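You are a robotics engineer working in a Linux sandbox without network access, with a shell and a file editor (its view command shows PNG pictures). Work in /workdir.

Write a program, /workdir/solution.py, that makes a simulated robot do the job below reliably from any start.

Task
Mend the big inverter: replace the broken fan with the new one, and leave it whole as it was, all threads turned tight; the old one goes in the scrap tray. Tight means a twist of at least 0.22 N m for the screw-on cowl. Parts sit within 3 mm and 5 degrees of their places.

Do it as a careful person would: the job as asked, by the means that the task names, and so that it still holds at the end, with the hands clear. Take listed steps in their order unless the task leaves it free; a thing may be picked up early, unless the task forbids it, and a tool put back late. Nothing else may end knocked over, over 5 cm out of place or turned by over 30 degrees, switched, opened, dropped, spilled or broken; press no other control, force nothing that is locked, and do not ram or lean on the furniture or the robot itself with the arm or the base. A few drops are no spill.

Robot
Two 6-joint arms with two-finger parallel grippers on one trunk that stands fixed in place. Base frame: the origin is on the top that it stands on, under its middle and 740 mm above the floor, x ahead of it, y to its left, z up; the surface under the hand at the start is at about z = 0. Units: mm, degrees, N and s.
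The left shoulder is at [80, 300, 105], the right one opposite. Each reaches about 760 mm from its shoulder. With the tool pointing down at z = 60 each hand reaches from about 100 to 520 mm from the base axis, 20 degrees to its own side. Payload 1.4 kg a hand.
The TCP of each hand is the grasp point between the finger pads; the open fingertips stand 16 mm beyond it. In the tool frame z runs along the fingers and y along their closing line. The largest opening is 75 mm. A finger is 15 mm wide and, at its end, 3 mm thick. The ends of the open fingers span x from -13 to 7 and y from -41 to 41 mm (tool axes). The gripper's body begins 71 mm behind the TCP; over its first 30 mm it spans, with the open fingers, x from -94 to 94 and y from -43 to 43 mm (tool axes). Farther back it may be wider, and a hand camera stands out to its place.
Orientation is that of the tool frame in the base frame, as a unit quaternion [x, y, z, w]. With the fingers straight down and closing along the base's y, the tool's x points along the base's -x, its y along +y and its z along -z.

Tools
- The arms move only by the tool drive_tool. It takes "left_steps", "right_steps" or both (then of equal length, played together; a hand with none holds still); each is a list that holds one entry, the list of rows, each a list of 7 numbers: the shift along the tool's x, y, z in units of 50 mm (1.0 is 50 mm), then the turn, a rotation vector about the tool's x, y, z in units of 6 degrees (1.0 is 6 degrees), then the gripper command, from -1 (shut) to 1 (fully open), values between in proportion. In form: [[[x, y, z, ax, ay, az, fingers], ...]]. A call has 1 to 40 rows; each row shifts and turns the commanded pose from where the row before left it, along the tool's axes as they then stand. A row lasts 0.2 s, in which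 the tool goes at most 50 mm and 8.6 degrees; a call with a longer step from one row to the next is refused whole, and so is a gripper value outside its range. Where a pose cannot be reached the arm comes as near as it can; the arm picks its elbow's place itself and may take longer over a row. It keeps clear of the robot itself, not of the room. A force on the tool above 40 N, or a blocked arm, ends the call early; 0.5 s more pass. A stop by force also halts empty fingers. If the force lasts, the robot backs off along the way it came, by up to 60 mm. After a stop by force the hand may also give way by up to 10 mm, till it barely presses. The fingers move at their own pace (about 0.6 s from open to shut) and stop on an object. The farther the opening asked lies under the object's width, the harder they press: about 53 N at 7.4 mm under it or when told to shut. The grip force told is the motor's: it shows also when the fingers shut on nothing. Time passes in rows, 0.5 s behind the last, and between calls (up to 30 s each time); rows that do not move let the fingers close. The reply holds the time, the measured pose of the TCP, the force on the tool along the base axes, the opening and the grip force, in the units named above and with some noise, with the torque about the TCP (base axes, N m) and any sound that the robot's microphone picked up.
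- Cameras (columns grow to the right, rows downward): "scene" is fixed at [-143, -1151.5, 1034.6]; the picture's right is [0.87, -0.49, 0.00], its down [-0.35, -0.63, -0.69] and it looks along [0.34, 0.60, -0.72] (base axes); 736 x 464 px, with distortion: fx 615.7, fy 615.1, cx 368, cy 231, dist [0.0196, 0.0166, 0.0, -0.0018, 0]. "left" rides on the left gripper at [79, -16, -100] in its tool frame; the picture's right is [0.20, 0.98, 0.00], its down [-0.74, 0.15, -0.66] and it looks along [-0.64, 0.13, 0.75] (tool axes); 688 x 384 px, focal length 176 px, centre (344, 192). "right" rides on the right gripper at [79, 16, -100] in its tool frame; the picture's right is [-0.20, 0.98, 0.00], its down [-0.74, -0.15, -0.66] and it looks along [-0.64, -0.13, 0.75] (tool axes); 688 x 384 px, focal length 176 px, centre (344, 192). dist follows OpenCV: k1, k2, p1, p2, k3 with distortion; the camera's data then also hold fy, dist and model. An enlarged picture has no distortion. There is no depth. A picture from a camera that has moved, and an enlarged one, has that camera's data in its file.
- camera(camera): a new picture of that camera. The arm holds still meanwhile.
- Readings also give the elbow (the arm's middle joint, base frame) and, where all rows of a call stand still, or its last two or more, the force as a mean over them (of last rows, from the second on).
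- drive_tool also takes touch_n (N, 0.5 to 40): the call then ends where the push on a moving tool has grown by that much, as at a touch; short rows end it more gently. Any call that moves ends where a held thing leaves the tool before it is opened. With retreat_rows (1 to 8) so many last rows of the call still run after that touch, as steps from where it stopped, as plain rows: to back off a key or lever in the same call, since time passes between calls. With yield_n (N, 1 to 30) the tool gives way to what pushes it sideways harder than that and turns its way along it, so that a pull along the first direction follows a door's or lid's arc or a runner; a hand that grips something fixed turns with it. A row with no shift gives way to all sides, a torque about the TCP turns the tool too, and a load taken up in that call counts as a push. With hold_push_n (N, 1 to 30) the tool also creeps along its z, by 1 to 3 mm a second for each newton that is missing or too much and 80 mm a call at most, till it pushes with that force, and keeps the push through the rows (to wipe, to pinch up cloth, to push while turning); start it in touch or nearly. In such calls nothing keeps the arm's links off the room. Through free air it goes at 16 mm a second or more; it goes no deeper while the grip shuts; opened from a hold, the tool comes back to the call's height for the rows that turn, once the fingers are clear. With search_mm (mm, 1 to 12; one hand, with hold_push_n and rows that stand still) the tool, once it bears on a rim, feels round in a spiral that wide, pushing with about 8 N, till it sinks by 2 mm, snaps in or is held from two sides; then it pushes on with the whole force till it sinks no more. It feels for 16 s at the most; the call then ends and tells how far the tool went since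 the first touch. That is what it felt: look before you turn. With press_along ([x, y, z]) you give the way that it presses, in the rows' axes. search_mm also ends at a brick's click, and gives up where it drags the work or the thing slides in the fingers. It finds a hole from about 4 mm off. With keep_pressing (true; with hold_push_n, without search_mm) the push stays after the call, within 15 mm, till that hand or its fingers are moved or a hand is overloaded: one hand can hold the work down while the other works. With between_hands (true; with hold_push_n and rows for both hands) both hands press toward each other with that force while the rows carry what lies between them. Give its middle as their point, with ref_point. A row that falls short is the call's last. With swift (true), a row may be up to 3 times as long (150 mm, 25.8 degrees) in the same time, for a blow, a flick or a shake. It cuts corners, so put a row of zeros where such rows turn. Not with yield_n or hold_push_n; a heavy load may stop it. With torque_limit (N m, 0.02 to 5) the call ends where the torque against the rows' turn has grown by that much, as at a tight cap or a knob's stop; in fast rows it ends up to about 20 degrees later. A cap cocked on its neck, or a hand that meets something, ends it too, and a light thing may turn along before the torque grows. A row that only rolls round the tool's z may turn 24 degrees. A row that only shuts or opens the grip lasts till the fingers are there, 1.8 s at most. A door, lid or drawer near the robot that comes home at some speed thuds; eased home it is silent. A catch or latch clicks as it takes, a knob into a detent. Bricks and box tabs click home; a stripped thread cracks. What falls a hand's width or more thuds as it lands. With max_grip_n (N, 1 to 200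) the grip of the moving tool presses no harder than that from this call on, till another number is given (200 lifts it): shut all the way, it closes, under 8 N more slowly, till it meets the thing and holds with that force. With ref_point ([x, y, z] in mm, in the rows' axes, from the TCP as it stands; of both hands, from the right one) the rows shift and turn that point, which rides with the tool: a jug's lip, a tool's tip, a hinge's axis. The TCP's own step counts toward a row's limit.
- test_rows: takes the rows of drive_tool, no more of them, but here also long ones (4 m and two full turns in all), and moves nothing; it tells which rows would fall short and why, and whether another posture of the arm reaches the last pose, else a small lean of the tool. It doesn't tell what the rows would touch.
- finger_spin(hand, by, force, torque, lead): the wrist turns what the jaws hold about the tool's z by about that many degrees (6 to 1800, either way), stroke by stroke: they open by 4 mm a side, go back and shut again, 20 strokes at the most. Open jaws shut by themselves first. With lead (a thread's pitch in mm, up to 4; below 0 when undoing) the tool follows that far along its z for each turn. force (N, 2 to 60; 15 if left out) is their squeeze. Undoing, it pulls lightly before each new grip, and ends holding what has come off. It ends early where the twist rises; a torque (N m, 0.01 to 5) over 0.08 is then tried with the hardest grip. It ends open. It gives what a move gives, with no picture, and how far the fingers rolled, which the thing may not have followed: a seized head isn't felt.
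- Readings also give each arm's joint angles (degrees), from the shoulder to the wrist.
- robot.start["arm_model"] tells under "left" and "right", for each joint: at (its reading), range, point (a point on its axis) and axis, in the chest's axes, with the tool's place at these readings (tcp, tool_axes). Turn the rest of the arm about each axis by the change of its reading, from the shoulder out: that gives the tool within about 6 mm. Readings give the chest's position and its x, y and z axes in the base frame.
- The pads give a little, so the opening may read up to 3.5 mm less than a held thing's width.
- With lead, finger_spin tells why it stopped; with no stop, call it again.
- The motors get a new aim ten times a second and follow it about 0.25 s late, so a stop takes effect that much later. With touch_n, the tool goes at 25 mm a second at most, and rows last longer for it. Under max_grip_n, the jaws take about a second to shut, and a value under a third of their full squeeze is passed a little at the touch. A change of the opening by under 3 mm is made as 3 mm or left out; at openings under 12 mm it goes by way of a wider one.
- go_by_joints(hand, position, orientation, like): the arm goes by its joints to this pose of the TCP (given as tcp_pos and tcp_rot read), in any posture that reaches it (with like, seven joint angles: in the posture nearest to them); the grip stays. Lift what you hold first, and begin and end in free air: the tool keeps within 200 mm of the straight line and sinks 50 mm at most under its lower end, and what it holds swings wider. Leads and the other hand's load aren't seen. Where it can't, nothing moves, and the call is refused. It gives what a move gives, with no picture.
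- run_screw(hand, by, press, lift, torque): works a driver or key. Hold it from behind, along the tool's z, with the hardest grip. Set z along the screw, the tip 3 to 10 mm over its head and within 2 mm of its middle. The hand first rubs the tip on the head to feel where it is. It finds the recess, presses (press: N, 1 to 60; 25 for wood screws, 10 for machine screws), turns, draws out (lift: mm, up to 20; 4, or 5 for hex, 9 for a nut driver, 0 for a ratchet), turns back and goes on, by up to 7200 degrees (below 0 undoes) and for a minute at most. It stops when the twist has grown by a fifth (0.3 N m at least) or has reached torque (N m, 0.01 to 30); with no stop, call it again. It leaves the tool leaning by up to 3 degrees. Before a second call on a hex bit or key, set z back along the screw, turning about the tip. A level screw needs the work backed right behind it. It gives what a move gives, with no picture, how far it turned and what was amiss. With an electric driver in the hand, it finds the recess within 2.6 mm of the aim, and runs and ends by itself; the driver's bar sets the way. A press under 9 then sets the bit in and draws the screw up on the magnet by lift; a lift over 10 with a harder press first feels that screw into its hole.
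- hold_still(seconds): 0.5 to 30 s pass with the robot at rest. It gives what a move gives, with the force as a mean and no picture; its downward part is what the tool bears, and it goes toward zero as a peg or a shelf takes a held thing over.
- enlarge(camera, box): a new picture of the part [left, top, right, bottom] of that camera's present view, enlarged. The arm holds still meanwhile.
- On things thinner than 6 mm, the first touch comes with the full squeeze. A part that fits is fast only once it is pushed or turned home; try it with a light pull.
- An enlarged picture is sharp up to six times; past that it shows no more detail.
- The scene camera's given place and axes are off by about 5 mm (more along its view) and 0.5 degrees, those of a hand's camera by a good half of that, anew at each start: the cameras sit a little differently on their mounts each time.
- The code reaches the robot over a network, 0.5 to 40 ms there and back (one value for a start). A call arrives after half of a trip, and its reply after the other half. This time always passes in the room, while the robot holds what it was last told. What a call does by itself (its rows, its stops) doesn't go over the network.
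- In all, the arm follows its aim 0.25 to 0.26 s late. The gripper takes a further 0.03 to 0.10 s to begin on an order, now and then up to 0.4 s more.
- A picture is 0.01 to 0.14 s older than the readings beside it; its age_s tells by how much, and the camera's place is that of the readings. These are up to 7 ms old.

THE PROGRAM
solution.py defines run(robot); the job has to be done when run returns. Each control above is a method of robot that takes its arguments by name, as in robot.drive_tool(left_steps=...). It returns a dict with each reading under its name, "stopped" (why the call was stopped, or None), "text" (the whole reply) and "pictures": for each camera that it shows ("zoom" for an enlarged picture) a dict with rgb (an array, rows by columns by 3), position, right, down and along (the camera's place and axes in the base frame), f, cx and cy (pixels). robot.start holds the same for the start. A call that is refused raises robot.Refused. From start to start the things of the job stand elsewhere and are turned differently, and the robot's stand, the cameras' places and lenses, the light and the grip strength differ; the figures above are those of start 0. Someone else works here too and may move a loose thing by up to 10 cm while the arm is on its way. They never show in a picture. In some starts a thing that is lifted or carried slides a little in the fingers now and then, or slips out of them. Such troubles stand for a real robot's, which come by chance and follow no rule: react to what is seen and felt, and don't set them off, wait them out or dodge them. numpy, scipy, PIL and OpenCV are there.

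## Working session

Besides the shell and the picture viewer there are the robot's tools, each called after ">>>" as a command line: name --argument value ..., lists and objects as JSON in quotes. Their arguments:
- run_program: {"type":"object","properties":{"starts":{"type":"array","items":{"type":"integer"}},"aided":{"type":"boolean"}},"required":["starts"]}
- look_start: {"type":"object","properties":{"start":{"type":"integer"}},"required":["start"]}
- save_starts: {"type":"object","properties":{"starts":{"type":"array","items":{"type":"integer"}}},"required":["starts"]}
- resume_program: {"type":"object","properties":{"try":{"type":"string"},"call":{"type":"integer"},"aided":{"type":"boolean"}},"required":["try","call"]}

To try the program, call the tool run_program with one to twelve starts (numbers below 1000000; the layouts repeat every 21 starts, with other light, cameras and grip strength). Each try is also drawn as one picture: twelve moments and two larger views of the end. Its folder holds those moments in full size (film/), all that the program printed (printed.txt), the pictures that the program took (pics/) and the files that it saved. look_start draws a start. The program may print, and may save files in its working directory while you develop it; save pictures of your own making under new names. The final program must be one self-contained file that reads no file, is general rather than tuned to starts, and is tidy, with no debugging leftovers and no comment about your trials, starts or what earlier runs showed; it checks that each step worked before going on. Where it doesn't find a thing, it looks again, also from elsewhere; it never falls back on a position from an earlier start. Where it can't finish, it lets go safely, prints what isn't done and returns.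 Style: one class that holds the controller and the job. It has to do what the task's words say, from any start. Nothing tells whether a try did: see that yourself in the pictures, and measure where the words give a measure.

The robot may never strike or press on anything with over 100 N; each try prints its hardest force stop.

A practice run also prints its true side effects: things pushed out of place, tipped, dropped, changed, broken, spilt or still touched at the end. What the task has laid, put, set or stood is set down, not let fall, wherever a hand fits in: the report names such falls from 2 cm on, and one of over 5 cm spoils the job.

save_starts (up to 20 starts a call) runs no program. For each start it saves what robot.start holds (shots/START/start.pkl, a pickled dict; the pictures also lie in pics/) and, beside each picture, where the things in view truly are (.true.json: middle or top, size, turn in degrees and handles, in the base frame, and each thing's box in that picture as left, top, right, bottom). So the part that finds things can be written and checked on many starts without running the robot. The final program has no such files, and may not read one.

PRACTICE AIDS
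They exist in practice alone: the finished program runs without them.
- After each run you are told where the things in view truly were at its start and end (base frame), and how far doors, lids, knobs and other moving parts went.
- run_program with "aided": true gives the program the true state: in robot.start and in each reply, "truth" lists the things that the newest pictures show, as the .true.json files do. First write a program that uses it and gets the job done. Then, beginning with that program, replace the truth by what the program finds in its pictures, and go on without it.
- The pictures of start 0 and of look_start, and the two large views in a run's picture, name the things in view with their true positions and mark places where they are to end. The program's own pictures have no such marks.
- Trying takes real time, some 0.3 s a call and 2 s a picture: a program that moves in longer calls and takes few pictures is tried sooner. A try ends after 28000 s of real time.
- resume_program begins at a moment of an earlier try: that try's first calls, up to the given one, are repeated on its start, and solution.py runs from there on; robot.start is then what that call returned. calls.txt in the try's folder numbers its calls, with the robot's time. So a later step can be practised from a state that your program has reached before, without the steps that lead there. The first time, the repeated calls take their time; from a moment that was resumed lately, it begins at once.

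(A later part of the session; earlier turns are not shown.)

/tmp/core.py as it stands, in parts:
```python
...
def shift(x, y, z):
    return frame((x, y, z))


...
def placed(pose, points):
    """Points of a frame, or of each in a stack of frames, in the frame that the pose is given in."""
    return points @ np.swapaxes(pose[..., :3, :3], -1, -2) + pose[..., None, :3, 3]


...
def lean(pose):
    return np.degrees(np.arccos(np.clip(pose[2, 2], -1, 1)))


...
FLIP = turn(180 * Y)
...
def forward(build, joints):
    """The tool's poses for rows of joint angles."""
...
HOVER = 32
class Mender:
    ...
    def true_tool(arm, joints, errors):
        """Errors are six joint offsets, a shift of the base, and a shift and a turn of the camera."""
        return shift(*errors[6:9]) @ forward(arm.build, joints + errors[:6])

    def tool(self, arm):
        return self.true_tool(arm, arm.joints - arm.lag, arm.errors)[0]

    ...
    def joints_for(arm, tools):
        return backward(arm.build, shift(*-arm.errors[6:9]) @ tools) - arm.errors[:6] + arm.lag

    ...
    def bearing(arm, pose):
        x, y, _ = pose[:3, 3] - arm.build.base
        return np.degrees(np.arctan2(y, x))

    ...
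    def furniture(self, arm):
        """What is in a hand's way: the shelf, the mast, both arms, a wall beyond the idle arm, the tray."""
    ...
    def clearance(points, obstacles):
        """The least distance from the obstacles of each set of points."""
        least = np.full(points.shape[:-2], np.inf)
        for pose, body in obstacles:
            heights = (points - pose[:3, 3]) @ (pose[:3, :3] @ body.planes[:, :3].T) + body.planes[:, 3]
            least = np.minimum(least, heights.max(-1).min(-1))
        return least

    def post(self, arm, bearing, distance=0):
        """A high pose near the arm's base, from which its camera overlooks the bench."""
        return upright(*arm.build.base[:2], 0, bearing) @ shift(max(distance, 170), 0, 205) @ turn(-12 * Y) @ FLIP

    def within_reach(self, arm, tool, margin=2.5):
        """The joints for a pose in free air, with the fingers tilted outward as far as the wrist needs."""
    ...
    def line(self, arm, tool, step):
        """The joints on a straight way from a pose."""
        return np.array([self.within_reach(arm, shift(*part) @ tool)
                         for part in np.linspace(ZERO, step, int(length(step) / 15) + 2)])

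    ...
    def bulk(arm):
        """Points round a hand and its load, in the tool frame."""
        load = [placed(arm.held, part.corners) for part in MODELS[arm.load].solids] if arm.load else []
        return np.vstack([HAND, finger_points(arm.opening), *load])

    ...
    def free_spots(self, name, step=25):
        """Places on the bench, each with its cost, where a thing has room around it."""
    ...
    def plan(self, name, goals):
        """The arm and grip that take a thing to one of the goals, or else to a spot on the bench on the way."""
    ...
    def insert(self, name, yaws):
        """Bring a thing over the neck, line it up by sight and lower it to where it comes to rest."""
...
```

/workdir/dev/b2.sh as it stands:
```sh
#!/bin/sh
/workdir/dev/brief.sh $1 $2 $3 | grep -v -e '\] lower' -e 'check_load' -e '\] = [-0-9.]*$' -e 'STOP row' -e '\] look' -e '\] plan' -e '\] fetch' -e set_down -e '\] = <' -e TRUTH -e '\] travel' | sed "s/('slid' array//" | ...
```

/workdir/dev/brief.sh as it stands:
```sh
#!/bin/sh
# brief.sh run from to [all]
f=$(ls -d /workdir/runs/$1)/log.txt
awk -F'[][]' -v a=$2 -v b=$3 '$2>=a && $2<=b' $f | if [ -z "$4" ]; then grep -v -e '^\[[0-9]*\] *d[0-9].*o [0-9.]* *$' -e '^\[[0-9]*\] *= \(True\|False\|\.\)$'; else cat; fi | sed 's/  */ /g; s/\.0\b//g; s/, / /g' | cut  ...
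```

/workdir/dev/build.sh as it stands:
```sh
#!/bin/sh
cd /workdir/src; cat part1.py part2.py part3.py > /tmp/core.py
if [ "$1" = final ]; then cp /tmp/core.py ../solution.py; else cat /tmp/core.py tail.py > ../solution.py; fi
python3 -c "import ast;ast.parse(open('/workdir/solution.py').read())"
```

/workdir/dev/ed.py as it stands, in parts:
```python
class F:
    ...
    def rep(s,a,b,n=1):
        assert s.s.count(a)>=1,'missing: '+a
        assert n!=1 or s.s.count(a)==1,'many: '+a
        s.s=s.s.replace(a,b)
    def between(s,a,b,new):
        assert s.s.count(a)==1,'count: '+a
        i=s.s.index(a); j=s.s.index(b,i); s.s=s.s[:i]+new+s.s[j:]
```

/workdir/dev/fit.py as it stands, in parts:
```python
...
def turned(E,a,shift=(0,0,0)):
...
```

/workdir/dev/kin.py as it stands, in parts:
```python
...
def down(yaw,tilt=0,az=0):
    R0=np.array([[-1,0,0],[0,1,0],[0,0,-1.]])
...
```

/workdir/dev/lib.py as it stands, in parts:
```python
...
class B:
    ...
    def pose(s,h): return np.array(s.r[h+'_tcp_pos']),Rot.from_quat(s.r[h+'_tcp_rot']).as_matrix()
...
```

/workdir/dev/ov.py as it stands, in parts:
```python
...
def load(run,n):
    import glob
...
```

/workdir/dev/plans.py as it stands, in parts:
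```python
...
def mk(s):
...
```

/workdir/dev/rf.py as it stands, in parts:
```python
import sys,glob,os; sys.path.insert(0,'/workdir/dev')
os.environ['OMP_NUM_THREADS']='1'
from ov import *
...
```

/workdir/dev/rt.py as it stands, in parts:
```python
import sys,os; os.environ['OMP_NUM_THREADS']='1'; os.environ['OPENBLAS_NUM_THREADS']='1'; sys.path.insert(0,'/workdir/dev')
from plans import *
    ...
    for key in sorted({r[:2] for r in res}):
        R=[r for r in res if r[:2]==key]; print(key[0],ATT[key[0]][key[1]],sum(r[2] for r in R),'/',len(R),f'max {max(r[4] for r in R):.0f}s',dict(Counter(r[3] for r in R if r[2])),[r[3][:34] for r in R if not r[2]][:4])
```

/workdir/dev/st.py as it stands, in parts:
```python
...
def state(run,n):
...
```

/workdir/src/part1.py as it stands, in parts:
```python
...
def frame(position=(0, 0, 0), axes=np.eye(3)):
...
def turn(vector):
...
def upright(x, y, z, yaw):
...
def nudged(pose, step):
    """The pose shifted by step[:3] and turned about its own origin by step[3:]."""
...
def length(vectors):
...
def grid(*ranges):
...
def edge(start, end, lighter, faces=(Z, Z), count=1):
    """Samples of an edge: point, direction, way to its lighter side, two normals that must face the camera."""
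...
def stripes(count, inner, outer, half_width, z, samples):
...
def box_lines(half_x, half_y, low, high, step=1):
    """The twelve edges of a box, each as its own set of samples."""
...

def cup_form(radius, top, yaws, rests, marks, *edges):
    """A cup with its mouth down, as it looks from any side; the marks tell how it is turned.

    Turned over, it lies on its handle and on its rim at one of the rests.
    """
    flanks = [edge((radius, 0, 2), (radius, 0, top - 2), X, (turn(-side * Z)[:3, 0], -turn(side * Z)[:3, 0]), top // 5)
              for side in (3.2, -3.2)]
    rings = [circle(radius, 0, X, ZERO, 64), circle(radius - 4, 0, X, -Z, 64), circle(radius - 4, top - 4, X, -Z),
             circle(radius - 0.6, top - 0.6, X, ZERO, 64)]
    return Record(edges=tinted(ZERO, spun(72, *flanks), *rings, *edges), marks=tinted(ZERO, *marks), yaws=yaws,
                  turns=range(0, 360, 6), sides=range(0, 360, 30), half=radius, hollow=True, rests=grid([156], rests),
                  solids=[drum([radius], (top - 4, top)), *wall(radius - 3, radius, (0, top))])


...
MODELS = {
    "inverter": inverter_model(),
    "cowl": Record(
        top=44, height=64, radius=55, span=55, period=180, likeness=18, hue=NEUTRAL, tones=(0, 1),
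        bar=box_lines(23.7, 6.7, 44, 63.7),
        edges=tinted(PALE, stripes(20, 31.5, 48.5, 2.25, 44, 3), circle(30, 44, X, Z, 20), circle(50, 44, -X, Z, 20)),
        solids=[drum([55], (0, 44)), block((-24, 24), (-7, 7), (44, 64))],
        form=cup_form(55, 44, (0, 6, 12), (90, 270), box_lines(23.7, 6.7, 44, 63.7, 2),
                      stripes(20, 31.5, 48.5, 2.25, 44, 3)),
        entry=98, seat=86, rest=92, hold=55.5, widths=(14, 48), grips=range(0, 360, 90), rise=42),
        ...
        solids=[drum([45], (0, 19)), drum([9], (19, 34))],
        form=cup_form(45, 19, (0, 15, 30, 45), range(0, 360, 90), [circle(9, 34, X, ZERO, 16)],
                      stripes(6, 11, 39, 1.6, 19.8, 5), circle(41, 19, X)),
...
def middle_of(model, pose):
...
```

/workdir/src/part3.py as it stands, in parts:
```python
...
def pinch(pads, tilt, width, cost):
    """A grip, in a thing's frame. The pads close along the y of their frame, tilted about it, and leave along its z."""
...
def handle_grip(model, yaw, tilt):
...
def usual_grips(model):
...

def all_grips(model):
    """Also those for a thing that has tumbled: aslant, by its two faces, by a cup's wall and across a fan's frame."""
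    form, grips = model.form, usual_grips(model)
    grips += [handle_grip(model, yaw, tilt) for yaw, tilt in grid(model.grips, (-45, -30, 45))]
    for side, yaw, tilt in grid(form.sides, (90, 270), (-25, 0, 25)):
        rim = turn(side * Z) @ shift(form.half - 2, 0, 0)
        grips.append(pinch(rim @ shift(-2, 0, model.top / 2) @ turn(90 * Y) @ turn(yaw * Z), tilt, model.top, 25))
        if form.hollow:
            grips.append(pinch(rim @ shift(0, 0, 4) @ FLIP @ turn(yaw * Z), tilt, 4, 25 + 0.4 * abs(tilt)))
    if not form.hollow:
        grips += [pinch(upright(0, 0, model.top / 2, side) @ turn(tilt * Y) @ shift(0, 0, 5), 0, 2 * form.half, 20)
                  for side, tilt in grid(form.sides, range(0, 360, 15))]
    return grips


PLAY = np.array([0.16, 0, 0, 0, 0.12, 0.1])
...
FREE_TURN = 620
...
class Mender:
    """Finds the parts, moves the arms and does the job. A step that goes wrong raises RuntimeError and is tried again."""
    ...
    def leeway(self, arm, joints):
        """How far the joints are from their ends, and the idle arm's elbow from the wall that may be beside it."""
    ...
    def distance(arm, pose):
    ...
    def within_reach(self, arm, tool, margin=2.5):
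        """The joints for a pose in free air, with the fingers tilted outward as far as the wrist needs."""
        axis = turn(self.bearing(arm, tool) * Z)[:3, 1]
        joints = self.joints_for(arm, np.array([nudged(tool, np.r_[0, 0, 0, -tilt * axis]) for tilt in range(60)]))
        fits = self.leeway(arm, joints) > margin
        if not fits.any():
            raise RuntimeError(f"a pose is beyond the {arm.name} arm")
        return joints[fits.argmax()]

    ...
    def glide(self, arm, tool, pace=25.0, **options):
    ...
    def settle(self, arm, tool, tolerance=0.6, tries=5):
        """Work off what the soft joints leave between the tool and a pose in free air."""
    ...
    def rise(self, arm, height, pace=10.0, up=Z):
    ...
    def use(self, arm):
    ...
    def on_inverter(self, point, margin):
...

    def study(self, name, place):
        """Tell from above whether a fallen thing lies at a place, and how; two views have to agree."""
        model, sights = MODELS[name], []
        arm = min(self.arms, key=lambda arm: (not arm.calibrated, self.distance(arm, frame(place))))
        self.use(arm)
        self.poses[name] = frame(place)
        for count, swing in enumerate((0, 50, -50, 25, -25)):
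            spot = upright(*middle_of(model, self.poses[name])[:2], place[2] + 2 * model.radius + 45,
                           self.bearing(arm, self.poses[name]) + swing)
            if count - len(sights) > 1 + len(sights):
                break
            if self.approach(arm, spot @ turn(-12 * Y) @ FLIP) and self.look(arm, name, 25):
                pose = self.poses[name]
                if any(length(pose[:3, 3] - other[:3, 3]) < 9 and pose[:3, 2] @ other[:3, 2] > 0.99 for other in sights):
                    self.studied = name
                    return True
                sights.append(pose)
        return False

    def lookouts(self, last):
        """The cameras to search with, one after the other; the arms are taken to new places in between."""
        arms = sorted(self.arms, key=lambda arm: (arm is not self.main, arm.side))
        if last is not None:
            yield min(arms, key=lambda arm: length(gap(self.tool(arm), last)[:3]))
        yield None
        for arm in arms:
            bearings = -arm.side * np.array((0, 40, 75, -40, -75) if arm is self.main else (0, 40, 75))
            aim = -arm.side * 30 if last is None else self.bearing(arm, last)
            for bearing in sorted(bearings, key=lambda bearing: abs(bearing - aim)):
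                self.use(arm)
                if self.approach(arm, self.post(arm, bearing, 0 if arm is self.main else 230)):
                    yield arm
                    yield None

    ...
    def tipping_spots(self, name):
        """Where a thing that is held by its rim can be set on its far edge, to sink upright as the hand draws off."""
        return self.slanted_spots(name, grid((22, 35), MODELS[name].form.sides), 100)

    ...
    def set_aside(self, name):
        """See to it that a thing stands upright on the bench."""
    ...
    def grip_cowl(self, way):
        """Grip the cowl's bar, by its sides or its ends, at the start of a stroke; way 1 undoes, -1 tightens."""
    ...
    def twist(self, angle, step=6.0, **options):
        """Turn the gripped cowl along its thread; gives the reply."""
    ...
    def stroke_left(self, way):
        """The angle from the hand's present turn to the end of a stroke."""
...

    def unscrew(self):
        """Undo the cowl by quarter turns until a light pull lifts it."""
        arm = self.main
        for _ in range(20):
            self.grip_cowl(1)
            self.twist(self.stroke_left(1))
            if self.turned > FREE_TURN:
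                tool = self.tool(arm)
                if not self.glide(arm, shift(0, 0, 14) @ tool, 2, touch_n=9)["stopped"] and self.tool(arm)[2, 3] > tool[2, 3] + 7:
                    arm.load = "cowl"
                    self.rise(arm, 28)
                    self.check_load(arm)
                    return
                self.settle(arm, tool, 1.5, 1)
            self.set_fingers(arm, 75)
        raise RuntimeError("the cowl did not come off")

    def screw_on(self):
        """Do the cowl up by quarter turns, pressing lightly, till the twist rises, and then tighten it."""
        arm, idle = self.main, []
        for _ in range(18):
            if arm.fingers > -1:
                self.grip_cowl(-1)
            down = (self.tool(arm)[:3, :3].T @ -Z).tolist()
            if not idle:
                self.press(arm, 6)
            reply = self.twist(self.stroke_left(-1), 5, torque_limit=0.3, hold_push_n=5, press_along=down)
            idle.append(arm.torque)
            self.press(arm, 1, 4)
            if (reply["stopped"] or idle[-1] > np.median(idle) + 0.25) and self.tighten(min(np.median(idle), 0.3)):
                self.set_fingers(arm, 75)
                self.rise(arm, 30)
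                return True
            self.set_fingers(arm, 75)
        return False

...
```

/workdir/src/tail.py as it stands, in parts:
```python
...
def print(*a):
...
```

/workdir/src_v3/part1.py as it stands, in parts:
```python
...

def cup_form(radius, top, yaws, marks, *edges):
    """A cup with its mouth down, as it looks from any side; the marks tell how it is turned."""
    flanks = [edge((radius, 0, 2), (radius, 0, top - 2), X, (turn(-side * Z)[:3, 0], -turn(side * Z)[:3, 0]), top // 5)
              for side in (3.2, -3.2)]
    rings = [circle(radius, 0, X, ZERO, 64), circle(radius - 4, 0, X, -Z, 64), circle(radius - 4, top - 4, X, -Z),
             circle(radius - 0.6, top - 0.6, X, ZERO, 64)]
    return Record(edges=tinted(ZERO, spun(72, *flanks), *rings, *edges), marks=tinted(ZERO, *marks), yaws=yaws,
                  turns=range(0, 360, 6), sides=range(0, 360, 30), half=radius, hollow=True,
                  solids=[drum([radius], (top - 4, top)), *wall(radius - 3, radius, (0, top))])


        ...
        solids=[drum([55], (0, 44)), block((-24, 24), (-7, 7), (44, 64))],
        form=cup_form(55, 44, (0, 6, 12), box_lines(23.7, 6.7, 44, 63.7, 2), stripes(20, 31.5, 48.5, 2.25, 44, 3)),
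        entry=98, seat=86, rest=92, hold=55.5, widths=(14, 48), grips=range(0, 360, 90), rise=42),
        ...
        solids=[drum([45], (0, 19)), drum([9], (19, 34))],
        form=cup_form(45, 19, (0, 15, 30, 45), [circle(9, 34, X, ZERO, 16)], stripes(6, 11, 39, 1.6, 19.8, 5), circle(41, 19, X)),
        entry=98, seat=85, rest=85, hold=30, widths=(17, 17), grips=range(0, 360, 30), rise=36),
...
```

```bash
cd /workdir; dev/build.sh; cat dev/ov.py | head -30; cat > /tmp/t1.py <<'E'
import sys; sys.path.insert(0,'/workdir/dev')
from st import *
np.set_printoptions(precision=1,suppress=True,linewidth=180)
def why(m,arm,goal):
    start, points, fixed, things = m.tool(arm), m.bulk(arm), m.furniture(arm), m.things(arm.load)
    print('start',start[:3,3],'goal',goal[:3,3], 'j', m.joints_for(arm,goal)[0])
    for height in np.arange(max(start[2, 3], goal[2, 3]), 290, 24):
        try: up, down = (m.line(arm, pose, (height - pose[2, 3]) * Z) for pose in (start, goal))
        except RuntimeError as e: print(height,e); break
        across = np.linspace(up[-1], down[-1], int(abs(down[-1] - up[-1]).max() / 3) + 2)
        swept = placed(m.true_tool(arm, across, arm.errors), points)
        print(round(height),[round(float(m.clearance(swept,[f]).min())) for f in fixed],round(float(m.clearance(swept, things).min())),round(swept[...,2].min()))
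for k,n in ((40,282),(52,406),(60,491)):
    m=state('37.98',n); m.arms[1].barred.clear(); m.fallen={'cowl'}; m.poses['cowl']=load('37.98',k).r
    a=m.main; a.load=None; a.opening=61; a.joints=m.within_reach(a,m.post(a,m.bearing(a,m.poses['cowl']),220))
    arm,g,stop=m.plan('cowl',m.free_spots('cowl')); print(g.width,stop[:3,3],lean(stop))
    p=m.poses['cowl']; tool=p@g.pose
    try: why(m,a,shift(*HOVER*p[:3,:3]@g.away)@tool)
    except RuntimeError as e: print(e)
E
python3 /tmp/t1.py
```

```text
import sys, pickle, cv2, numpy as np
sys.path.insert(0,'/tmp')
import core
from core import *
import __main__; __main__.Record=Record
TN={'cowl': 'screw-on cowl', 'filter': 'dust filter', 'old fan': 'broken fan', 'tray': 'scrap tray', 'inverter': 'big inverter'}
def rundir(run):
    import glob
    a,_,b=run.partition(".")
    return glob.glob(f"/workdir/runs/{int(a):03d}_start{b or chr(42)}")[0]
def load(run,n):
    import glob
    d=rundir(run)
    name,v,guesses,offsets,spread,bodies,r,p,t=pickle.load(open(f'{d}/v{n}.pkl','rb'))
    v.rgb=cv2.imdecode(v.rgb,1).astype(np.float32)
    return Record(name=name,view=v,guesses=guesses,offsets=offsets,spread=spread,bodies=bodies,r=r,p=p,t=t)
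def draw(view,pose,shape,bodies,img=None,k=1,col=None):
    if img is None: img=cv2.resize(view.rgb.astype(np.uint8),None,fx=k,fy=k,interpolation=cv2.INTER_CUBIC)
    e=visible(view,pose,shape,bodies)
    if len(e)==0: return img
    px,ac=edge_pixels(view,pose,e); f,ac,cl=find_edges(view,pose,e,2)
    good=(abs(((f-px)*ac).sum(1))<1.2)&(cl>0.1)
    for p,g,a in zip(px,good,ac):
        c=col or ((0,255,0) if g else (255,0,255)); q=((p+.5)*k-.5)
        cv2.circle(img,tuple(np.round(q*16).astype(int).tolist()),20,c,-1,cv2.LINE_AA,4)
    return img
def cov(s,pose): return [(pose,part,-0.8) for part in MODELS[s.name].solids]+list(s.bodies)
def save(imgs,cols=2,path='/workdir/pics/a.png'):
    h=max(i.shape[0] for i in imgs); w=max(i.shape[1] for i in imgs); rows=-(-len(imgs)//cols)
    M=np.zeros((rows*h,cols*w,3),np.uint8)
44 [175.9  96.9  20.6] 22.000000000000014
start [ 227.  -443.4  205. ] goal [ 145.  -481.8   58.7] j [-109.6   30.5  124.2   76.7   27.   -40.2]
204.99999999999991 a pose is beyond the right arm
44 [180.   41.4  31.5] 34.999999999999986
start [131.6 -92.2 205. ] goal [ 65.9 -79.3  80.6] j [136.1  -8.1 146.7  35.4 154.6  -6.2]
205 [378, 64, -5, 46, 247, 425, 297] 48 148
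229 [390, 83, -1, 69, 251, 429, 296] 63 172
253 [401, 105, 2, 90, 259, 438, 295] 84 195
277 [413, 127, 4, 109, 267, 446, 295] 104 217
44 [180.   41.4  31.1] 34.999999999999986
start [ 228.6 -441.6  205. ] goal [ 166.7 -510.5   70.8] j [-96.6  32.9 107.5  84.8  33.1 -41.2]
204.99999999999991 a pose is beyond the right arm
```

```bash
cd /workdir; cat src/resume.py; cp -r src src_v5; cat > solution.py <<'E'
import numpy as np
from scipy.spatial.transform import Rotation as R
def run(robot):
    s=robot.start; print(s['right_opening'], s['right_tcp_pos'])
    def inv(r): return [(t['name'][:8],t['centre'],t['yaw']) for t in r['truth'] if t['name'][0] in 'bs' and 'tray' not in t['name']]
    A=R.from_quat(s['right_tcp_rot']).as_matrix(); up=A.T@[0,0,1.]
    ref=(A.T@(np.array([0,0,0.]))).tolist()
    for i in range(14):
        r=robot.drive_tool(right_steps=[[[0,0,0,*(up*1.0).tolist(),-1],[0]*6+[-1],[0]*6+[-1]]])
        c=robot.camera(camera='scene')
        print(i,r['right_ft_torque'],r['right_force'],inv(c))
E
```

```text
# ---- development: go on from a pickled state at a resumed moment
def run(robot):
    m = object.__new__(Mender)
    vars(m).update(pickle.load(open(STATE, 'rb'))); m.robot = robot; _S.me = m; m.studied = None
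    now = dict(robot.start); robot.start['pictures'] = pickle.load(open(FIRST, 'rb'))['pictures']
    m.take_readings(now)
    for arm in m.arms:
        arm.command = arm.reading; arm.fingers = -1.0 if arm.opening < 5 else min(arm.opening / 37.5 - 1, 1)
    SETUP(m)
```

>>> resume_program --try "037_start93" --call 167 --aided true

```text
start 93: the program ran to its end; ended at 254 s after 28 calls; force stops 0; side effects: mend cowl is still touched; picture: runs/038_start93/film.png
truly, at the start (base frame, mm): big inverter middle [344.0, -149.0, 49.0], turned -96.0 degrees; new fan middle [99.0, 9.0, 21.0], turned 87.0 degrees; screw-on cowl middle [339.0, -194.0, 118.0], turned -88.0 degrees; mend scrap top [297.0, -566.0, 4.0], turned -53.0 degrees; scrap tray middle [297.0, -566.0, 15.0], turned -53.0 degrees; leaflet middle [645.0, -235.0, 203.0], turned -93.0 degrees
truly, at the end (base frame, mm): big inverter middle [344.0, -149.0, 49.0], turned -96.0 degrees; new fan middle [99.0, 9.0, 21.0], turned 87.0 degrees; screw-on cowl middle [340.0, -193.0, 126.0], turned 57.0 degrees; mend scrap top [297.0, -566.0, 4.0], turned -53.0 degrees; leaflet middle [645.0, -235.0, 203.0], turned -93.0 degrees; scrap tray middle [297.0, -566.0, 15.0], turned -53.0 degrees
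13.5 [336.5, -187.8, 158.3]
0 [-0.16, 0.15, -0.65] [3.4, 3.5, 2.8] [('big inve', [344.0, -149.0, 49.0], -96.0), ('screw-on', [339.0, -194.0, 124.0], -24.0)]
1 [-0.49, 0.26, -1.3] [3.0, 4.7, 3.3] [('big inve', [344.0, -149.0, 49.0], -96.0), ('screw-on', [339.0, -194.0, 124.0], -24.0)]
2 [-0.29, 0.2, -1.61] [2.6, 4.7, 3.8] [('big inve', [344.0, -149.0, 49.0], -96.0), ('screw-on', [339.0, -194.0, 124.0], -24.0)]
3 [-0.05, 0.0, -0.06] [0.7, 0.1, 0.4] [('big inve', [344.0, -149.0, 49.0], -96.0), ('screw-on', [340.0, -194.0, 125.0], -3.0)]
4 [-0.12, -0.01, -0.07] [3.3, 1.5, 0.6] [('big inve', [344.0, -149.0, 49.0], -96.0), ('screw-on', [340.0, -193.0, 125.0], 3.0)]
5 [-0.04, -0.05, -0.1] [3.0, 1.5, 2.4] [('big inve', [344.0, -149.0, 49.0], -96.0), ('screw-on', [340.0, -194.0, 124.0], 9.0)]
6 [-0.12, -0.07, -0.12] [2.8, 1.3, 3.3] [('big inve', [344.0, -149.0, 49.0], -96.0), ('screw-on', [340.0, -193.0, 125.0], 15.0)]
7 [-0.03, -0.13, -0.07] [-1.8, -1.0, 0.6] [('big inve', [344.0, -149.0, 49.0], -96.0), ('screw-on', [340.0, -193.0, 125.0], 21.0)]
8 [-0.05, -0.1, -0.08] [-4.1, -1.0, 0.3] [('big inve', [344.0, -149.0, 49.0], -96.0), ('screw-on', [340.0, -193.0, 125.0], 27.0)]
9 [-0.06, -0.13, -0.09] [-4.1, -1.1, -0.9] [('big inve', [344.0, -149.0, 49.0], -96.0), ('screw-on', [340.0, -193.0, 125.0], 33.0)]
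10 [-0.05, -0.14, -0.07] [-3.4, -1.6, 0.9] [('big inve', [344.0, -149.0, 49.0], -96.0), ('screw-on', [340.0, -193.0, 125.0], 39.0)]
11 [-0.05, -0.1, -0.06] [-3.6, -1.3, -0.5] [('big inve', [344.0, -149.0, 49.0], -96.0), ('screw-on', [340.0, -193.0, 125.0], 45.0)]
12 [0.01, -0.1, -0.1] [-2.5, -1.3, -0.3] [('big inve', [344.0, -149.0, 49.0], -96.0), ('screw-on', [340.0, -193.0, 126.0], 51.0)]
13 [0.35, -0.16, -0.06] [-3.5, -3.4, 1.3] [('big inve', [344.0, -149.0, 49.0], -96.0), ('screw-on', [340.0, -193.0, 126.0], 57.0)]
```

```bash
cd /workdir; for d in runs/02[3-9]_* runs/03[1-7]_*; do [ -f $d/log.txt ] && grep -h "inverter \(OK\|FAIL\).*truth (" $d/log.txt | sed -E 's/.*truth \(\[([-0-9.]+), ([-0-9.]+)\], [-0-9.]+, ([-0-9.]+).*/\1,\2,\3/' | uniq | tr '\n' ' ' | awk -v d=$d 'NF>1{print d, $0}'; done | cut -c1-150; grep -l "cowl slipped" runs/*/log.txt | while read f; do echo "$f $(grep -A3 'cowl slipped' $f | grep -c grip_cowl)"; done | tr '\n' ' '
```

```text
runs/023_start15 422.0,-299.0,-94.0 423.0,-299.0,-94.0 
runs/025_start46 324.0,-163.0,-51.0 323.0,-163.0,-50.0 
runs/028_start59 362.0,-145.0,-111.0 362.0,-145.0,-110.0 
runs/029_start57 422.0,-299.0,-94.0 423.0,-299.0,-94.0 
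runs/035_start78 422.0,-299.0,-94.0 423.0,-299.0,-94.0 
runs/036_start85 332.0,-179.0,-110.0 332.0,-180.0,-110.0 
runs/037_start91 323.0,-196.0,-158.0 323.0,-196.0,-157.0 
runs/037_start93 344.0,-149.0,-96.0 313.0,-158.0,-53.0 
runs/037_start99 422.0,-299.0,-94.0 423.0,-299.0,-94.0 
runs/021_start11/log.txt 1 runs/026_start50/log.txt 0 runs/027_start52/log.txt 0 runs/027_start54/log.txt 0 runs/027_start55/log.txt 0 runs/027_start56/log.txt 0 runs/029_start54/log.txt 0 runs/029_start56/log.txt 0 runs/029_start57/log.txt 0 runs/029_start68/log.txt 0 runs/029_start69/log.txt 0 runs/029_start70/log.txt 0 runs/035_start77/log.txt 0 runs/035_start78/log.txt 0 runs/035_start80/log.txt 0 runs/035_start81/log.txt 0 runs/035_start84/log.txt 0 runs/036_start77/log.txt 0 runs/036_start80/log.txt 0 runs/036_start85/log.txt 1 runs/036_start86/log.txt 0 runs/036_start89/log.txt 0 runs/036_start90/log.txt 0 runs/037_start101/log.txt 0 runs/037_start93/log.txt 1 runs/037_start98/log.txt 0 
```

```bash
cd /workdir; cat > solution.py <<'E'
import numpy as np
from scipy.spatial.transform import Rotation as R
def run(robot):
    s=robot.start; print(s['right_opening'], s['right_tcp_pos'])
    def inv(r): return [(t['name'][:8],t['centre'],t['yaw']) for t in r['truth'] if t['name'][0] in 'bs' and 'tray' not in t['name']]
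    A=R.from_quat(s['right_tcp_rot']).as_matrix(); up=A.T@[0,0,1.]
    for i in range(7):
        r=robot.drive_tool(right_steps=[[[*(up*0.04).tolist(),0,0,0,-1],[0]*6+[-1],[0]*6+[-1]]])
        c=robot.camera(camera='scene')
        print(i,r['right_tcp_pos'],r['right_ft_torque'],r['right_force'],inv(c))
E
```

```text
(no output)
```

>>> resume_program --try "037_start93" --call 167 --aided true

```text
start 93: the program ran to its end; ended at 246 s after 14 calls; force stops 0; side effects: mend cowl is still touched; picture: runs/039_start93/film.png
truly, at the start (base frame, mm): big inverter middle [344.0, -149.0, 49.0], turned -96.0 degrees; new fan middle [99.0, 9.0, 21.0], turned 87.0 degrees; screw-on cowl middle [339.0, -194.0, 118.0], turned -88.0 degrees; mend scrap top [297.0, -566.0, 4.0], turned -53.0 degrees; scrap tray middle [297.0, -566.0, 15.0], turned -53.0 degrees; leaflet middle [645.0, -235.0, 203.0], turned -93.0 degrees
truly, at the end (base frame, mm): big inverter middle [344.0, -149.0, 49.0], turned -96.0 degrees; new fan middle [99.0, 9.0, 21.0], turned 87.0 degrees; screw-on cowl middle [341.0, -193.0, 138.0], turned -27.0 degrees; mend scrap top [297.0, -566.0, 4.0], turned -53.0 degrees; leaflet middle [645.0, -235.0, 203.0], turned -93.0 degrees; scrap tray middle [297.0, -566.0, 15.0], turned -53.0 degrees
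13.5 [336.5, -187.8, 158.3]
0 [336.5, -187.1, 159.1] [0.01, -0.03, -0.11] [-1.6, -1.6, -4.0] [('big inve', [344.0, -149.0, 49.0], -96.0), ('screw-on', [340.0, -194.0, 125.0], -27.0)]
1 [337.8, -186.9, 161.8] [0.0, -0.05, -0.09] [-0.8, -0.8, -4.3] [('big inve', [344.0, -149.0, 49.0], -96.0), ('screw-on', [341.0, -193.0, 127.0], -27.0)]
2 [337.8, -186.9, 164.1] [-0.02, -0.07, -0.03] [-2.7, -1.1, -3.8] [('big inve', [344.0, -149.0, 49.0], -96.0), ('screw-on', [341.0, -193.0, 129.0], -27.0)]
3 [338.0, -186.4, 167.4] [0.01, -0.06, -0.03] [-3.2, -2.0, -3.7] [('big inve', [344.0, -149.0, 49.0], -96.0), ('screw-on', [341.0, -193.0, 133.0], -27.0)]
4 [337.9, -186.2, 169.5] [-0.03, -0.07, -0.03] [-2.9, -2.1, -4.7] [('big inve', [344.0, -149.0, 49.0], -96.0), ('screw-on', [341.0, -193.0, 135.0], -27.0)]
5 [338.5, -186.6, 171.0] [0.04, -0.06, -0.06] [-3.6, -1.6, -4.7] [('big inve', [344.0, -149.0, 49.0], -96.0), ('screw-on', [342.0, -192.0, 137.0], -27.0)]
6 [338.1, -186.7, 172.5] [-0.04, -0.08, -0.06] [-3.3, -1.9, -4.4] [('big inve', [344.0, -149.0, 49.0], -96.0), ('screw-on', [341.0, -193.0, 138.0], -27.0)]
```

```bash
cd /workdir; grep -n "STEP" runs/037_start94/log.txt; grep "new fan" runs/037_start94/log.txt | head -4 | cut -c1-150;  dev/b2.sh 037_start94 268 420 150 | head -75
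```

```text
1:[0] STEP survey real 0s
88:[53] STEP remove_cowl real 80s
269:[166] STEP remove_filter real 288s
338:[208] STEP scrap_old_fan real 336s
409:[251] STEP fit_new_fan real 393s
[45] search new fan
[46]  check_place None new fan [136. 140.   0.] None
[47]      v12 new fan FAIL <135.1 137.6 -1.9 y63.9 l0.0> 0.26 17  truth ([299.0, 188.0], 0.0, -85.0, 0)
[47]  check_place None new fan [  60. -244.    0.] None
[268] clasp right new fan grip(w12 c7 phi30)
[271] find_fallen right
[273] search new fan
[274] study new fan [306.2 197. 0. ]
[274] approach right <306.2 197 113 y63.6 l12>
[275] test right hand would fall short: row 17 18 (row 17: the arm would meet the other arm; short by 7 mm and 2 degrees; another posture of the arm r
[275] approach right <306.2 197 113 y113.6 l12>
[276] test right hand would fall short: row 12 15 16 (row 12: the arm would meet the other arm; short by 5 mm and 0 degrees; no clear posture reaches 
[276] study new fan [320. 212. 0.]
[276] approach right <320 212 113 y63.1 l12>
[277] test right hand would fall short: row 21 (row 21: the arm would meet the other arm; short by 15 mm and 3 degrees; another posture of the arm rea
[277] approach right <320 212 113 y113.1 l12>
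[278] test right hand would fall short: row 12 15 16 (row 12: the arm would meet the other arm; short by 5 mm and 0 degrees; no clear posture reaches 
[279] study new fan [136. 140. 0.]
[279] approach right <136 140 113 y80.2 l12>
[285] t42 new fan FAIL truth ([318 202 21] 0)
[285] approach right <136 140 113 y130.2 l12>
[289] t43 new fan FAIL truth ([318 202 21] 0)
[289] study new fan [ 504. -560. 0.]
[289] approach right <504 -560 113 y-30.4 l12>
[298] t44 new fan FAIL truth ([318 202 21] 0)
[298] approach right <504 -560 113 y19.6 l12>
[304] t45 new fan FAIL truth ([318 202 21] 0)
[304] approach right <104 -135.8 205 y75 l12>
[310] study new fan [ 240. -168. 88.]
[310] approach right <240 -168 201 y36.3 l12>
[314] t46 new fan FAIL truth ([318 202 21] 0)
[314] approach right <240 -168 201 y86.3 l12>
[318] t47 new fan FAIL truth ([318 202 21] 0)
[318] study new fan [ 436. -240. 0.]
[318] approach right <436 -240 113 y9.1 l12>
[325] t48 new fan FAIL truth ([318 202 21] 0)
[325] approach right <436 -240 113 y59.1 l12>
[329] t49 new fan FAIL truth ([318 202 21] 0)
[330] study new fan [ 152. -232. 0.]
[330] approach right <152 -232 113 y36.5 l12>
[331] test right hand would fall short: row 13 18 (row 13: the arm would meet the robot's body; short by 6 mm and 1 degrees; another posture of the ar
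[331] approach right <152 -232 113 y86.5 l12>
[332] test right hand would fall short: row 18 (row 18: the arm would meet the robot's body; short by 6 mm and 0 degrees; another posture of the arm r
[332] study new fan [ 156. -260. 0.]
[332] approach right <156 -260 113 y22.6 l12>
[333] test right hand would fall short: row 13 18 (row 13: the arm would meet the robot's body; short by 11 mm and 2 degrees; no clear posture reaches
[333] approach right <156 -260 113 y72.6 l12>
[334] test right hand would fall short: row 18 (row 18: the arm would meet the robot's body; short by 13 mm and 0 degrees; another posture of the arm 
[334] approach right <190.2 -190.7 205 y40 l12>
[340] study new fan [ 388. -116. 88.]
[340] approach right <388 -116 201 y29.3 l12>
[346] t50 new fan FAIL truth ([318 202 21] 0)
[346] approach right <388 -116 201 y79.3 l12>
[349] t51 new fan FAIL truth ([318 202 21] 0)
[349] study new fan [ 364. -372. 0.]
[349] approach right <364 -372 113 y-13.3 l12>
[355] t52 new fan FAIL truth ([318 202 21] 0)
[355] approach right <364 -372 113 y36.7 l12>
[359] t53 new fan FAIL truth ([318 202 21] 0)
[360] study new fan [ 524. -348. 0.]
[360] approach right <524 -348 113 y-5.9 l12>
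[367] t54 new fan FAIL truth ([318 202 21] 0)
[367] approach right <524 -348 113 y44.1 l12>
[373] t55 new fan FAIL truth ([318 202 21] 0)
[373] study new fan [520. 48. 0.]
[373] approach right <520 48 113 y37.1 l12>
[380] t56 new fan FAIL truth ([318 202 21] 0)
[380] approach right <520 48 113 y87.1 l12>
[389] t57 new fan FAIL truth ([318 202 21] 0)
[389] approach right <230 -300 205 y0 l12>
[394] study new fan [324. 156. 0.]
[394] approach right <324 156 113 y59.9 l12>
[400] t58 new fan OK [321.3 203.9 26.1] lean 1 axis [-0. -0. 1.] truth ([318 202 21] 0)
[400] v59 new fan OK <321.3 204.1 5.6 y-73.7 l0.5> 0.98 128 truth ([318 202] 0 -73 0)
[400] approach right <321.3 204 113 y112.6 l12>
[401] test right hand would fall short: row 10 11 16 17 (row 10: the arm would meet the other arm; short by 3 mm and 3 degrees; no clear posture reach
[401] approach right <321.3 204 113 y12.6 l12>
[402] test right hand would fall short: row 17 (row 17: the arm would meet the other arm; short by 10 mm and 2 degrees; another posture of the arm rea
[402] approach right <321.3 204 113 y87.6 l12>
```

```bash
cd /workdir; cat dev/ed.py; sed -n 395,505p src/part1.py; python3 -c "
import sys; sys.path.insert(0,'dev')
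from plans import *
m=mk(0); print(m.main.build.limits, m.main.build.links, m.main.build.offset)"
```

```text
class F:
    def __init__(s,p): s.p='/workdir/src/'+p; s.s=open(s.p).read()
    def __enter__(s): return s
    def __exit__(s,t,*a):
        if t is None: open(s.p,'w').write(s.s)
    def rep(s,a,b,n=1):
        assert s.s.count(a)>=1,'missing: '+a
        assert n!=1 or s.s.count(a)==1,'many: '+a
        s.s=s.s.replace(a,b)
    def between(s,a,b,new):
        assert s.s.count(a)==1,'count: '+a
        i=s.s.index(a); j=s.s.index(b,i); s.s=s.s[:i]+new+s.s[j:]
            grey = sample(view.rgb, pixels[:, None] + around(8, 1)[:, None] * step * across[:, None]).mean(2)
            slopes = gaussian_filter1d(np.log(grey + 10), 1.5, axis=1, order=1)[:, 4:-4]
            agreement = abs((slopes / (abs(slopes) + 0.005)).mean(0)).max()
            total += length(pixels[-1] - pixels[0]) * (agreement - 0.4)
    return total


def recognise(view, model, guesses, offsets, spread, bodies=(), enough=0.6):
    """The thing's pose, fitted from the likeliest of the shifted guesses, or None where it isn't there."""
    fields = slope_fields(view, max(1.3 * pixels_per_mm(view, guesses[0][:3, 3] + model.top * Z), 1))
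    scores = np.array([match(view, fields, guess, model, offsets, bodies) for guess in guesses])
    turns, fits = np.array([gap(guesses[0], guess)[3:] for guess in guesses]), []
    for _ in range(4):
        guess, offset = np.unravel_index(scores.argmax(), scores.shape)
        pose = shift(*offsets[offset]) @ guesses[guess]
        for reach in (3, 2):
            pose, share, count = fit(view, pose, model, spread, bodies, reach)
        fits.append((share * count / (count + 6), share >= enough and count >= 22, pose))
        if share > 0.85 and count > 40:
            break
        scores[np.ix_(length(turns - turns[guess]) < 9, length(offsets - offsets[offset]) < 5)] = -1
    _, found, pose = max(fits, key=lambda entry: entry[0])
    return pose if found else None


def along_bar(view, pose, model, bodies):
    """Of the turns in which a thing's body looks alike, that which its grip bar shows."""
    turns = [pose @ turn(angle * Z) for angle in range(0, model.period, model.likeness)]
    return max(turns, key=lambda turned: bar_evidence(view, turned, model, bodies))


def grain(view, blur):
    """The direction of the picture's sharp edges, whichever side is lighter, as cosine and sine of twice their angle."""
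    blur = max(blur, 1)
    right, down = (fine - broad / 3 for fine, broad in zip(slope_fields(view, blur), slope_fields(view, 3 * blur)))
    strength = (right ** 2 + down ** 2).mean(2, keepdims=True) + 0.012 ** 2
    return np.dstack([(right ** 2 - down ** 2).mean(2), 2 * (right * down).mean(2)]) / strength


def edge_grain(view, pose, edges):
    """Where the samples fall in the picture, the grain they should find there, and weights that undo their crowding."""
    pixels, across = edge_pixels(view, pose, edges)
    apart = cdist(pixels, pixels) / pixels_per_mm(view, pose[:3, 3])
    return pixels, np.c_[across[:, 0] ** 2 - across[:, 1] ** 2, 2 * across.prod(1)], 1 / np.maximum(1 - apart / 5, 0).sum(1)


def likely_attitudes(view, model, middle):
    """Out of all attitudes of a thing near a point, the distinct poses that suit the picture best."""
    scale, reach, trials = pixels_per_mm(view, middle), 11, []
    cell, ray = 3 * scale, (middle - view.pose[:3, 3]) / length(middle - view.pose[:3, 3])
    field = cv2.GaussianBlur(grain(view, 0.8 * scale), (0, 0), 2.2 * scale)
    field = cv2.resize(field, None, fx=1 / cell, fy=1 / cell, interpolation=cv2.INTER_AREA)
    windows = sliding_window_view(np.pad(field, [(reach, reach + 1)] * 2 + [(0, 0)]), [2 * reach + 1] * 2, (0, 1))
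    for index, yaw in grid(range(300), model.form.yaws):
        attitude = (upright(*middle, 137.508 * index) @ turn(np.degrees(np.arccos(1 - (index + 0.5) / 150)) * Y)
                    @ upright(0, 0, -model.top / 2, yaw))
        edges = visible(view, attitude, model.form)
        for depth in (-16, 0, 16, 32):
            pose = frame(depth * ray) @ attitude
            pixels, ways, weights = edge_grain(view, pose, edges)
            columns, rows = np.clip((pixels + 0.5) / cell, 0, field.shape[1::-1]).astype(int).T
            scores = np.tensordot(ways * weights[:, None], windows[rows, columns], 2) / np.sqrt(weights.sum() + 10)
            offset = np.subtract(np.unravel_index(scores.argmax(), scores.shape), reach)[::-1] * cell
            trials.append((scores.max(), frame(view.pose[:3, :2] @ offset / pixels_per_mm(view, pose[:3, 3])) @ pose))
    poses = []
    for _, pose in sorted(trials, key=lambda trial: -trial[0])[:500]:
        if all(length(pose[:3, 3] - other[:3, 3]) > 15 or pose[:3, 2] @ other[:3, 2] < 0.95 for other in poses):
            poses.append(pose)
    return poses[:12]


def redness(view, points):
    """The share of the points at which the picture shows the inverter's red."""
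    colours = sample(view.rgb, project(view, points)[None])[0]
    return np.mean(colours @ RED > 0.25 * colours.sum(1))


def tone(view, points):
    """How light the picture is at the points, against the whole of it; blue tells it best on the brown bench."""
    return np.median(sample(view.rgb, project(view, points)[None])[0, :, 2]) / np.median(view.rgb.mean(2))


def recognise_tumbled(view, model, guess, bodies):
    """The pose of a thing that lies in any attitude near a guess, or None; of its like turns, that nearest the guess."""
    middle = middle_of(model, guess)
    field = grain(view, 0.35 * pixels_per_mm(view, middle))
    marked = Record(edges=np.vstack([model.form.edges, model.form.marks]), solids=model.form.solids + model.solids[1:])

    def support(pose, shape):
        edges = visible(view, pose, shape, bodies)
        if len(edges) == 0:
            return 0.0, 0.0
        pixels, ways, weights = edge_grain(view, pose, edges)
        agreement = weights @ (sample(field, pixels[None])[0] * ways).sum(1)
        return agreement - 0.3 * weights.sum(), agreement / (weights.sum() + 20)

    def ranked(poses, shape):
        for reach in (4, 2.5, 1.5):
            poses = [fit(view, pose, shape, [10] * 6, bodies, reach)[0] for pose in poses]
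        return sorted(poses, key=lambda pose: support(pose, shape), reverse=True)

    def by_marks(pose):
        turns = [pose @ flip @ turn(angle * Z) for flip in (np.eye(4), shift(0, 0, model.top) @ turn(180 * Y))
                 for angle in model.form.turns]
        return max(turns, key=lambda turned: support(turned, marked)[0] - 0.03 * length(gap(guess, turned)[3:]))

    best = ranked(map(by_marks, ranked([guess, *likely_attitudes(view, model, middle)], model.form)[:5]), marked)[0]
    for steps in np.random.default_rng(0).normal(0, 4, (4, 10, 6)):
        best = ranked([best, *(nudged(best, step) for step in steps)], marked)[0]
    best = by_marks(best)
    return best if support(best, marked)[1] > 0.48 else None
[[-148.  148.]
 [ -88.  118.]
 [  26.  175.]
 [ -88.   88.]
 [   2.  178.]
 [-118.  118.]] [[ 2.00039523e+01  0.00000000e+00  0.00000000e+00]
 [-6.68397835e-02 -0.00000000e+00  2.64076150e+02]
 [ 2.45083189e+02  0.00000000e+00  5.99695993e+01]
 [ 1.46326693e-02 -0.00000000e+00 -7.39870643e+01]] [ 44.04608923   0.         166.26686912]
```

```bash
cd /workdir; cat > /tmp/e.py <<'E'
import sys; sys.path.insert(0,'/workdir/dev')
from ed import F
with F('part1.py') as f:
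    f.rep('''def cup_form(radius, top, yaws, rests, marks, *edges):
    """A cup with its mouth down, as it looks from any side; the marks tell how it is turned.

    Turned over, it lies on its handle and on its rim at one of the rests.
    """
''','''def cup_form(radius, top, yaws, marks, *edges):
    """A cup with its mouth down, as it looks from any side; the marks tell how it is turned."""
''')
    f.rep("rests=grid([156], rests),","rests=[(180, 0)],")
    f.rep("""cup_form(55, 44, (0, 6, 12), (90, 270), box_lines(23.7, 6.7, 44, 63.7, 2),
                      stripes(20, 31.5, 48.5, 2.25, 44, 3)),""","""cup_form(55, 44, (0, 6, 12), box_lines(23.7, 6.7, 44, 63.7, 2), stripes(20, 31.5, 48.5, 2.25, 44, 3)),""")
    f.rep("(0, 15, 30, 45), range(0, 360, 90), [circle","(0, 15, 30, 45), [circle")
with F('part3.py') as f:
    f.between('def all_grips(model):','    if not form.hollow:','''def all_grips(model):
    """Also those for a thing that has tumbled: aslant, by its two faces, by a cup's wall and across a fan's frame.

    A cup that stands on its handle is scooped up by its faces, with one finger pitched in under its edge.
    """
    form, grips = model.form, usual_grips(model)
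    grips += [handle_grip(model, yaw, tilt) for yaw, tilt in grid(model.grips, (-45, -30, 45))]
    for side, yaw, tilt in grid(form.sides, (90, 270), (-25, 0, 25)):
        rim = turn(side * Z) @ shift(form.half - 2, 0, 0)
        for pitch in (0, 22) if form.hollow else (0,):
            pads = rim @ shift(-3, 0, model.top + 7) @ turn(pitch * Y) @ shift(0, 0, -model.top / 2 - 7)
            grips.append(pinch(pads @ turn(90 * Y) @ turn(yaw * Z), tilt, model.top, 25 + pitch / 2))
        if form.hollow:
            grips.append(pinch(rim @ shift(0, 0, 4) @ FLIP @ turn(yaw * Z), tilt, 4, 25 + 0.4 * abs(tilt)))
''')
    f.rep("grid((22, 35), MODELS[name].form.sides)","grid((22, 35, 47), MODELS[name].form.sides)")
    f.rep("axis = turn(self.bearing(arm, tool) * Z)[:3, 1]","axis = turn(self.joints_for(arm, tool)[0, 0] * Z)[:3, 1]")
    f.between('    def unscrew(self):','    def screw_on(self):','''    def lifts_off(self):
        """Try the gripped cowl with a light pull, and take it up if it is free."""
        arm, tool = self.main, self.tool(self.main)
        if self.glide(arm, shift(0, 0, 14) @ tool, 2, touch_n=9)["stopped"] or self.tool(arm)[2, 3] < tool[2, 3] + 7:
            self.settle(arm, tool, 1.5, 1)
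            return False
        arm.load = "cowl"
        self.rise(arm, 28)
        self.check_load(arm)
        return True

    def unscrew(self):
        """Undo the cowl by quarter turns until it lifts off. Once it is loose, no twist may drag the inverter round."""
        for count in range(20):
            self.grip_cowl(1)
            if count == 0 and self.turned > FREE_TURN and self.lifts_off():
                return
            self.twist(self.stroke_left(1), **({"torque_limit": 0.9} if self.turned > FREE_TURN else {}))
            if self.turned > FREE_TURN and self.lifts_off():
                return
            self.set_fingers(self.main, 75)
        raise RuntimeError("the cowl did not come off")

''')
    f.between('    def study(self, name, place):','    def lookouts(self, last):','''    def viewpoints(self, name):
        """Take a hand's camera to one place after another above a thing; the other arm's, where the first can't go."""
        model, height, reached = MODELS[name], self.poses[name][2, 3], 0
        for arm in sorted(self.arms, key=lambda arm: (not arm.calibrated, self.distance(arm, self.poses[name]))):
            for swing, back in ((0, 0), (50, 0), (-50, 0), (25, 20), (-25, 20), (0, 55), (-30, 55), (30, 55)):
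                spot = upright(*middle_of(model, self.poses[name])[:2], height + 2 * model.radius + 45,
                               self.bearing(arm, self.poses[name]) + swing)
                self.use(arm)
                if self.approach(arm, spot @ shift(-back, 0, 0) @ turn(-12 * Y) @ FLIP):
                    reached += 1
                    yield arm
            if reached > 1:
                return

    def study(self, name, place):
        """Tell whether a fallen thing lies at a place, and how. Unless it stands upright, two views have to agree."""
        self.poses[name], sights = frame(place), []
        for count, arm in enumerate(self.viewpoints(name), 1):
            if self.look(arm, name, 25):
                pose = self.poses[name]
                agreed = any(length(pose[:3, 3] - other[:3, 3]) < 9 and pose[:3, 2] @ other[:3, 2] > 0.99 for other in sights)
                if agreed or lean(pose) < 4 and abs(pose[2, 3]) < 10:
                    self.studied = name
                    return True
                sights.append(pose)
            if count > 2 * len(sights) + 1 or count == 5:
                break
        return False

''')
E
python3 /tmp/e.py && dev/build.sh && cat > dev/sim.py <<'E'
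"""Kinematic dry run of set_aside for tumbled things: planner + routes, no physics."""
import sys,os; os.environ['OMP_NUM_THREADS']='1'; os.environ['OPENBLAS_NUM_THREADS']='1'; sys.path.insert(0,'/workdir/dev')
from plans import *
ATT={'cowl':[(155,90),(180,0),(90,None)],'filter':[(180,0),(157,None)],'new fan':[(90,0),(90,90),(146,90),(127,0),(-1,None)]}
class Dry(Mender):
    def call(s,c,**k): return {'text':'','stopped':None}
    def drive(s,arm,joints,*a,**k):
        if len(joints)==0: raise ValueError('empty')
        s.low=min(s.low,s.leeway(arm,joints).min())
        arm.joints=joints[-1]; arm.reading=arm.command=forward(arm.build,arm.joints)[0]; return {'stopped':None}
    def set_fingers(s,arm,o): arm.opening=min(o,75)
    def clasp(s,arm,name,grip):
        arm.opening=grip.width; arm.grip=grip; arm.held=nudged(np.linalg.inv(grip.pose),s.rng.normal(0,1,6)*(2,0,2,0,2,0)); s.out.append(f'w{grip.width}')
    def look(s,*a): return True
    def search(s,*a): pass
    def check_load(s,arm): arm.measured=False
    def put(s,arm,place):
        name=arm.load; Mender.put(s,arm,place); s.out[-1]+=f'>{lean(place):.0f}'
        if name in s.fallen: s.poses[name]=shift(*s.rng.normal(0,8,2),0)@s.poses[name]
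    def approach(s,*a):
        r=Mender.approach(s,*a); s.bad+=not r; return r
def job(a):
    s,name,k,seed=a; rng=np.random.default_rng(seed); m=mk(s); m.__class__=Dry; m.rng=rng; m.out=[]; m.bad=0; m.low=99
    m.main.calibrated=True; mod=MODELS[name]; tilt,roll=ATT[name][k]; neck=m.poses['inverter'][:3,3]
    for a in m.arms: m.drive(a,m.within_reach(a,m.post(a,0))[None])
    m.poses.pop(name,None); pts=np.vstack([p.corners for p in mod.solids])
    for _ in range(3000):
        R=turn(rng.uniform(0,360)*Z)@turn((tilt if tilt>0 else rng.uniform(20,100))*Y)@turn((rng.uniform(0,360) if roll is None else roll)*Z)
        if tilt<0: p=frame(neck+[0,0,90+lean(R)*.08]-R[:3,2]*12.5)@R; break
        p=frame(neck+[*rng.uniform(-280,280,2),-placed(R,pts)[:,2].min()])@R
        if m.clearance(placed(p,pts),m.things()+m.furniture(m.main))>2 and m.distance(m.main,p)<500 and p[0,3]>80 and not m.on_inverter(middle_of(mod,p),20): break
    m.poses[name]=p; m.fallen={name}; t0=time.time(); d=m.distance(m.main,p); ok=0
    for _ in range(3):
        try: m.set_aside(name); ok=1; break
        except RuntimeError as e: m.out.append('!'+str(e)[:14])
    return name,k,ok,' '.join(m.out) if ok else f'{s}/{seed} r{d:.0f} @{p[0,3]:.0f},{p[1,3]:.0f} '+' '.join(m.out),time.time()-t0,m.bad
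if __name__=='__main__':
    from multiprocessing import Pool; from collections import Counter
    N=int(sys.argv[1]); jobs=[(i*2%21,n,k,i*100+k) for n in (sys.argv[2:] or ATT) for k in range(len(ATT[n])) for i in range(N)]
    with Pool(os.cpu_count()) as P: res=P.map(job,jobs,1)
    for key in sorted({r[:2] for r in res}):
        R=[r for r in res if r[:2]==key]; print(key[0],ATT[key[0]][key[1]],sum(r[2] for r in R),'/',len(R),f'max {max(r[4] for r in R):.0f}s','refused',sum(r[5] for r in R),dict(Counter(r[3] for r in R if r[2]).most_common(6)),[r[3][:60] for r in R if not r[2]][:4])
E
nproc; time timeout 550 python3 dev/sim.py 12 cowl filter
```

```text
2
real	9m10.012s
user	0m0.366s
sys	0m0.066s
```

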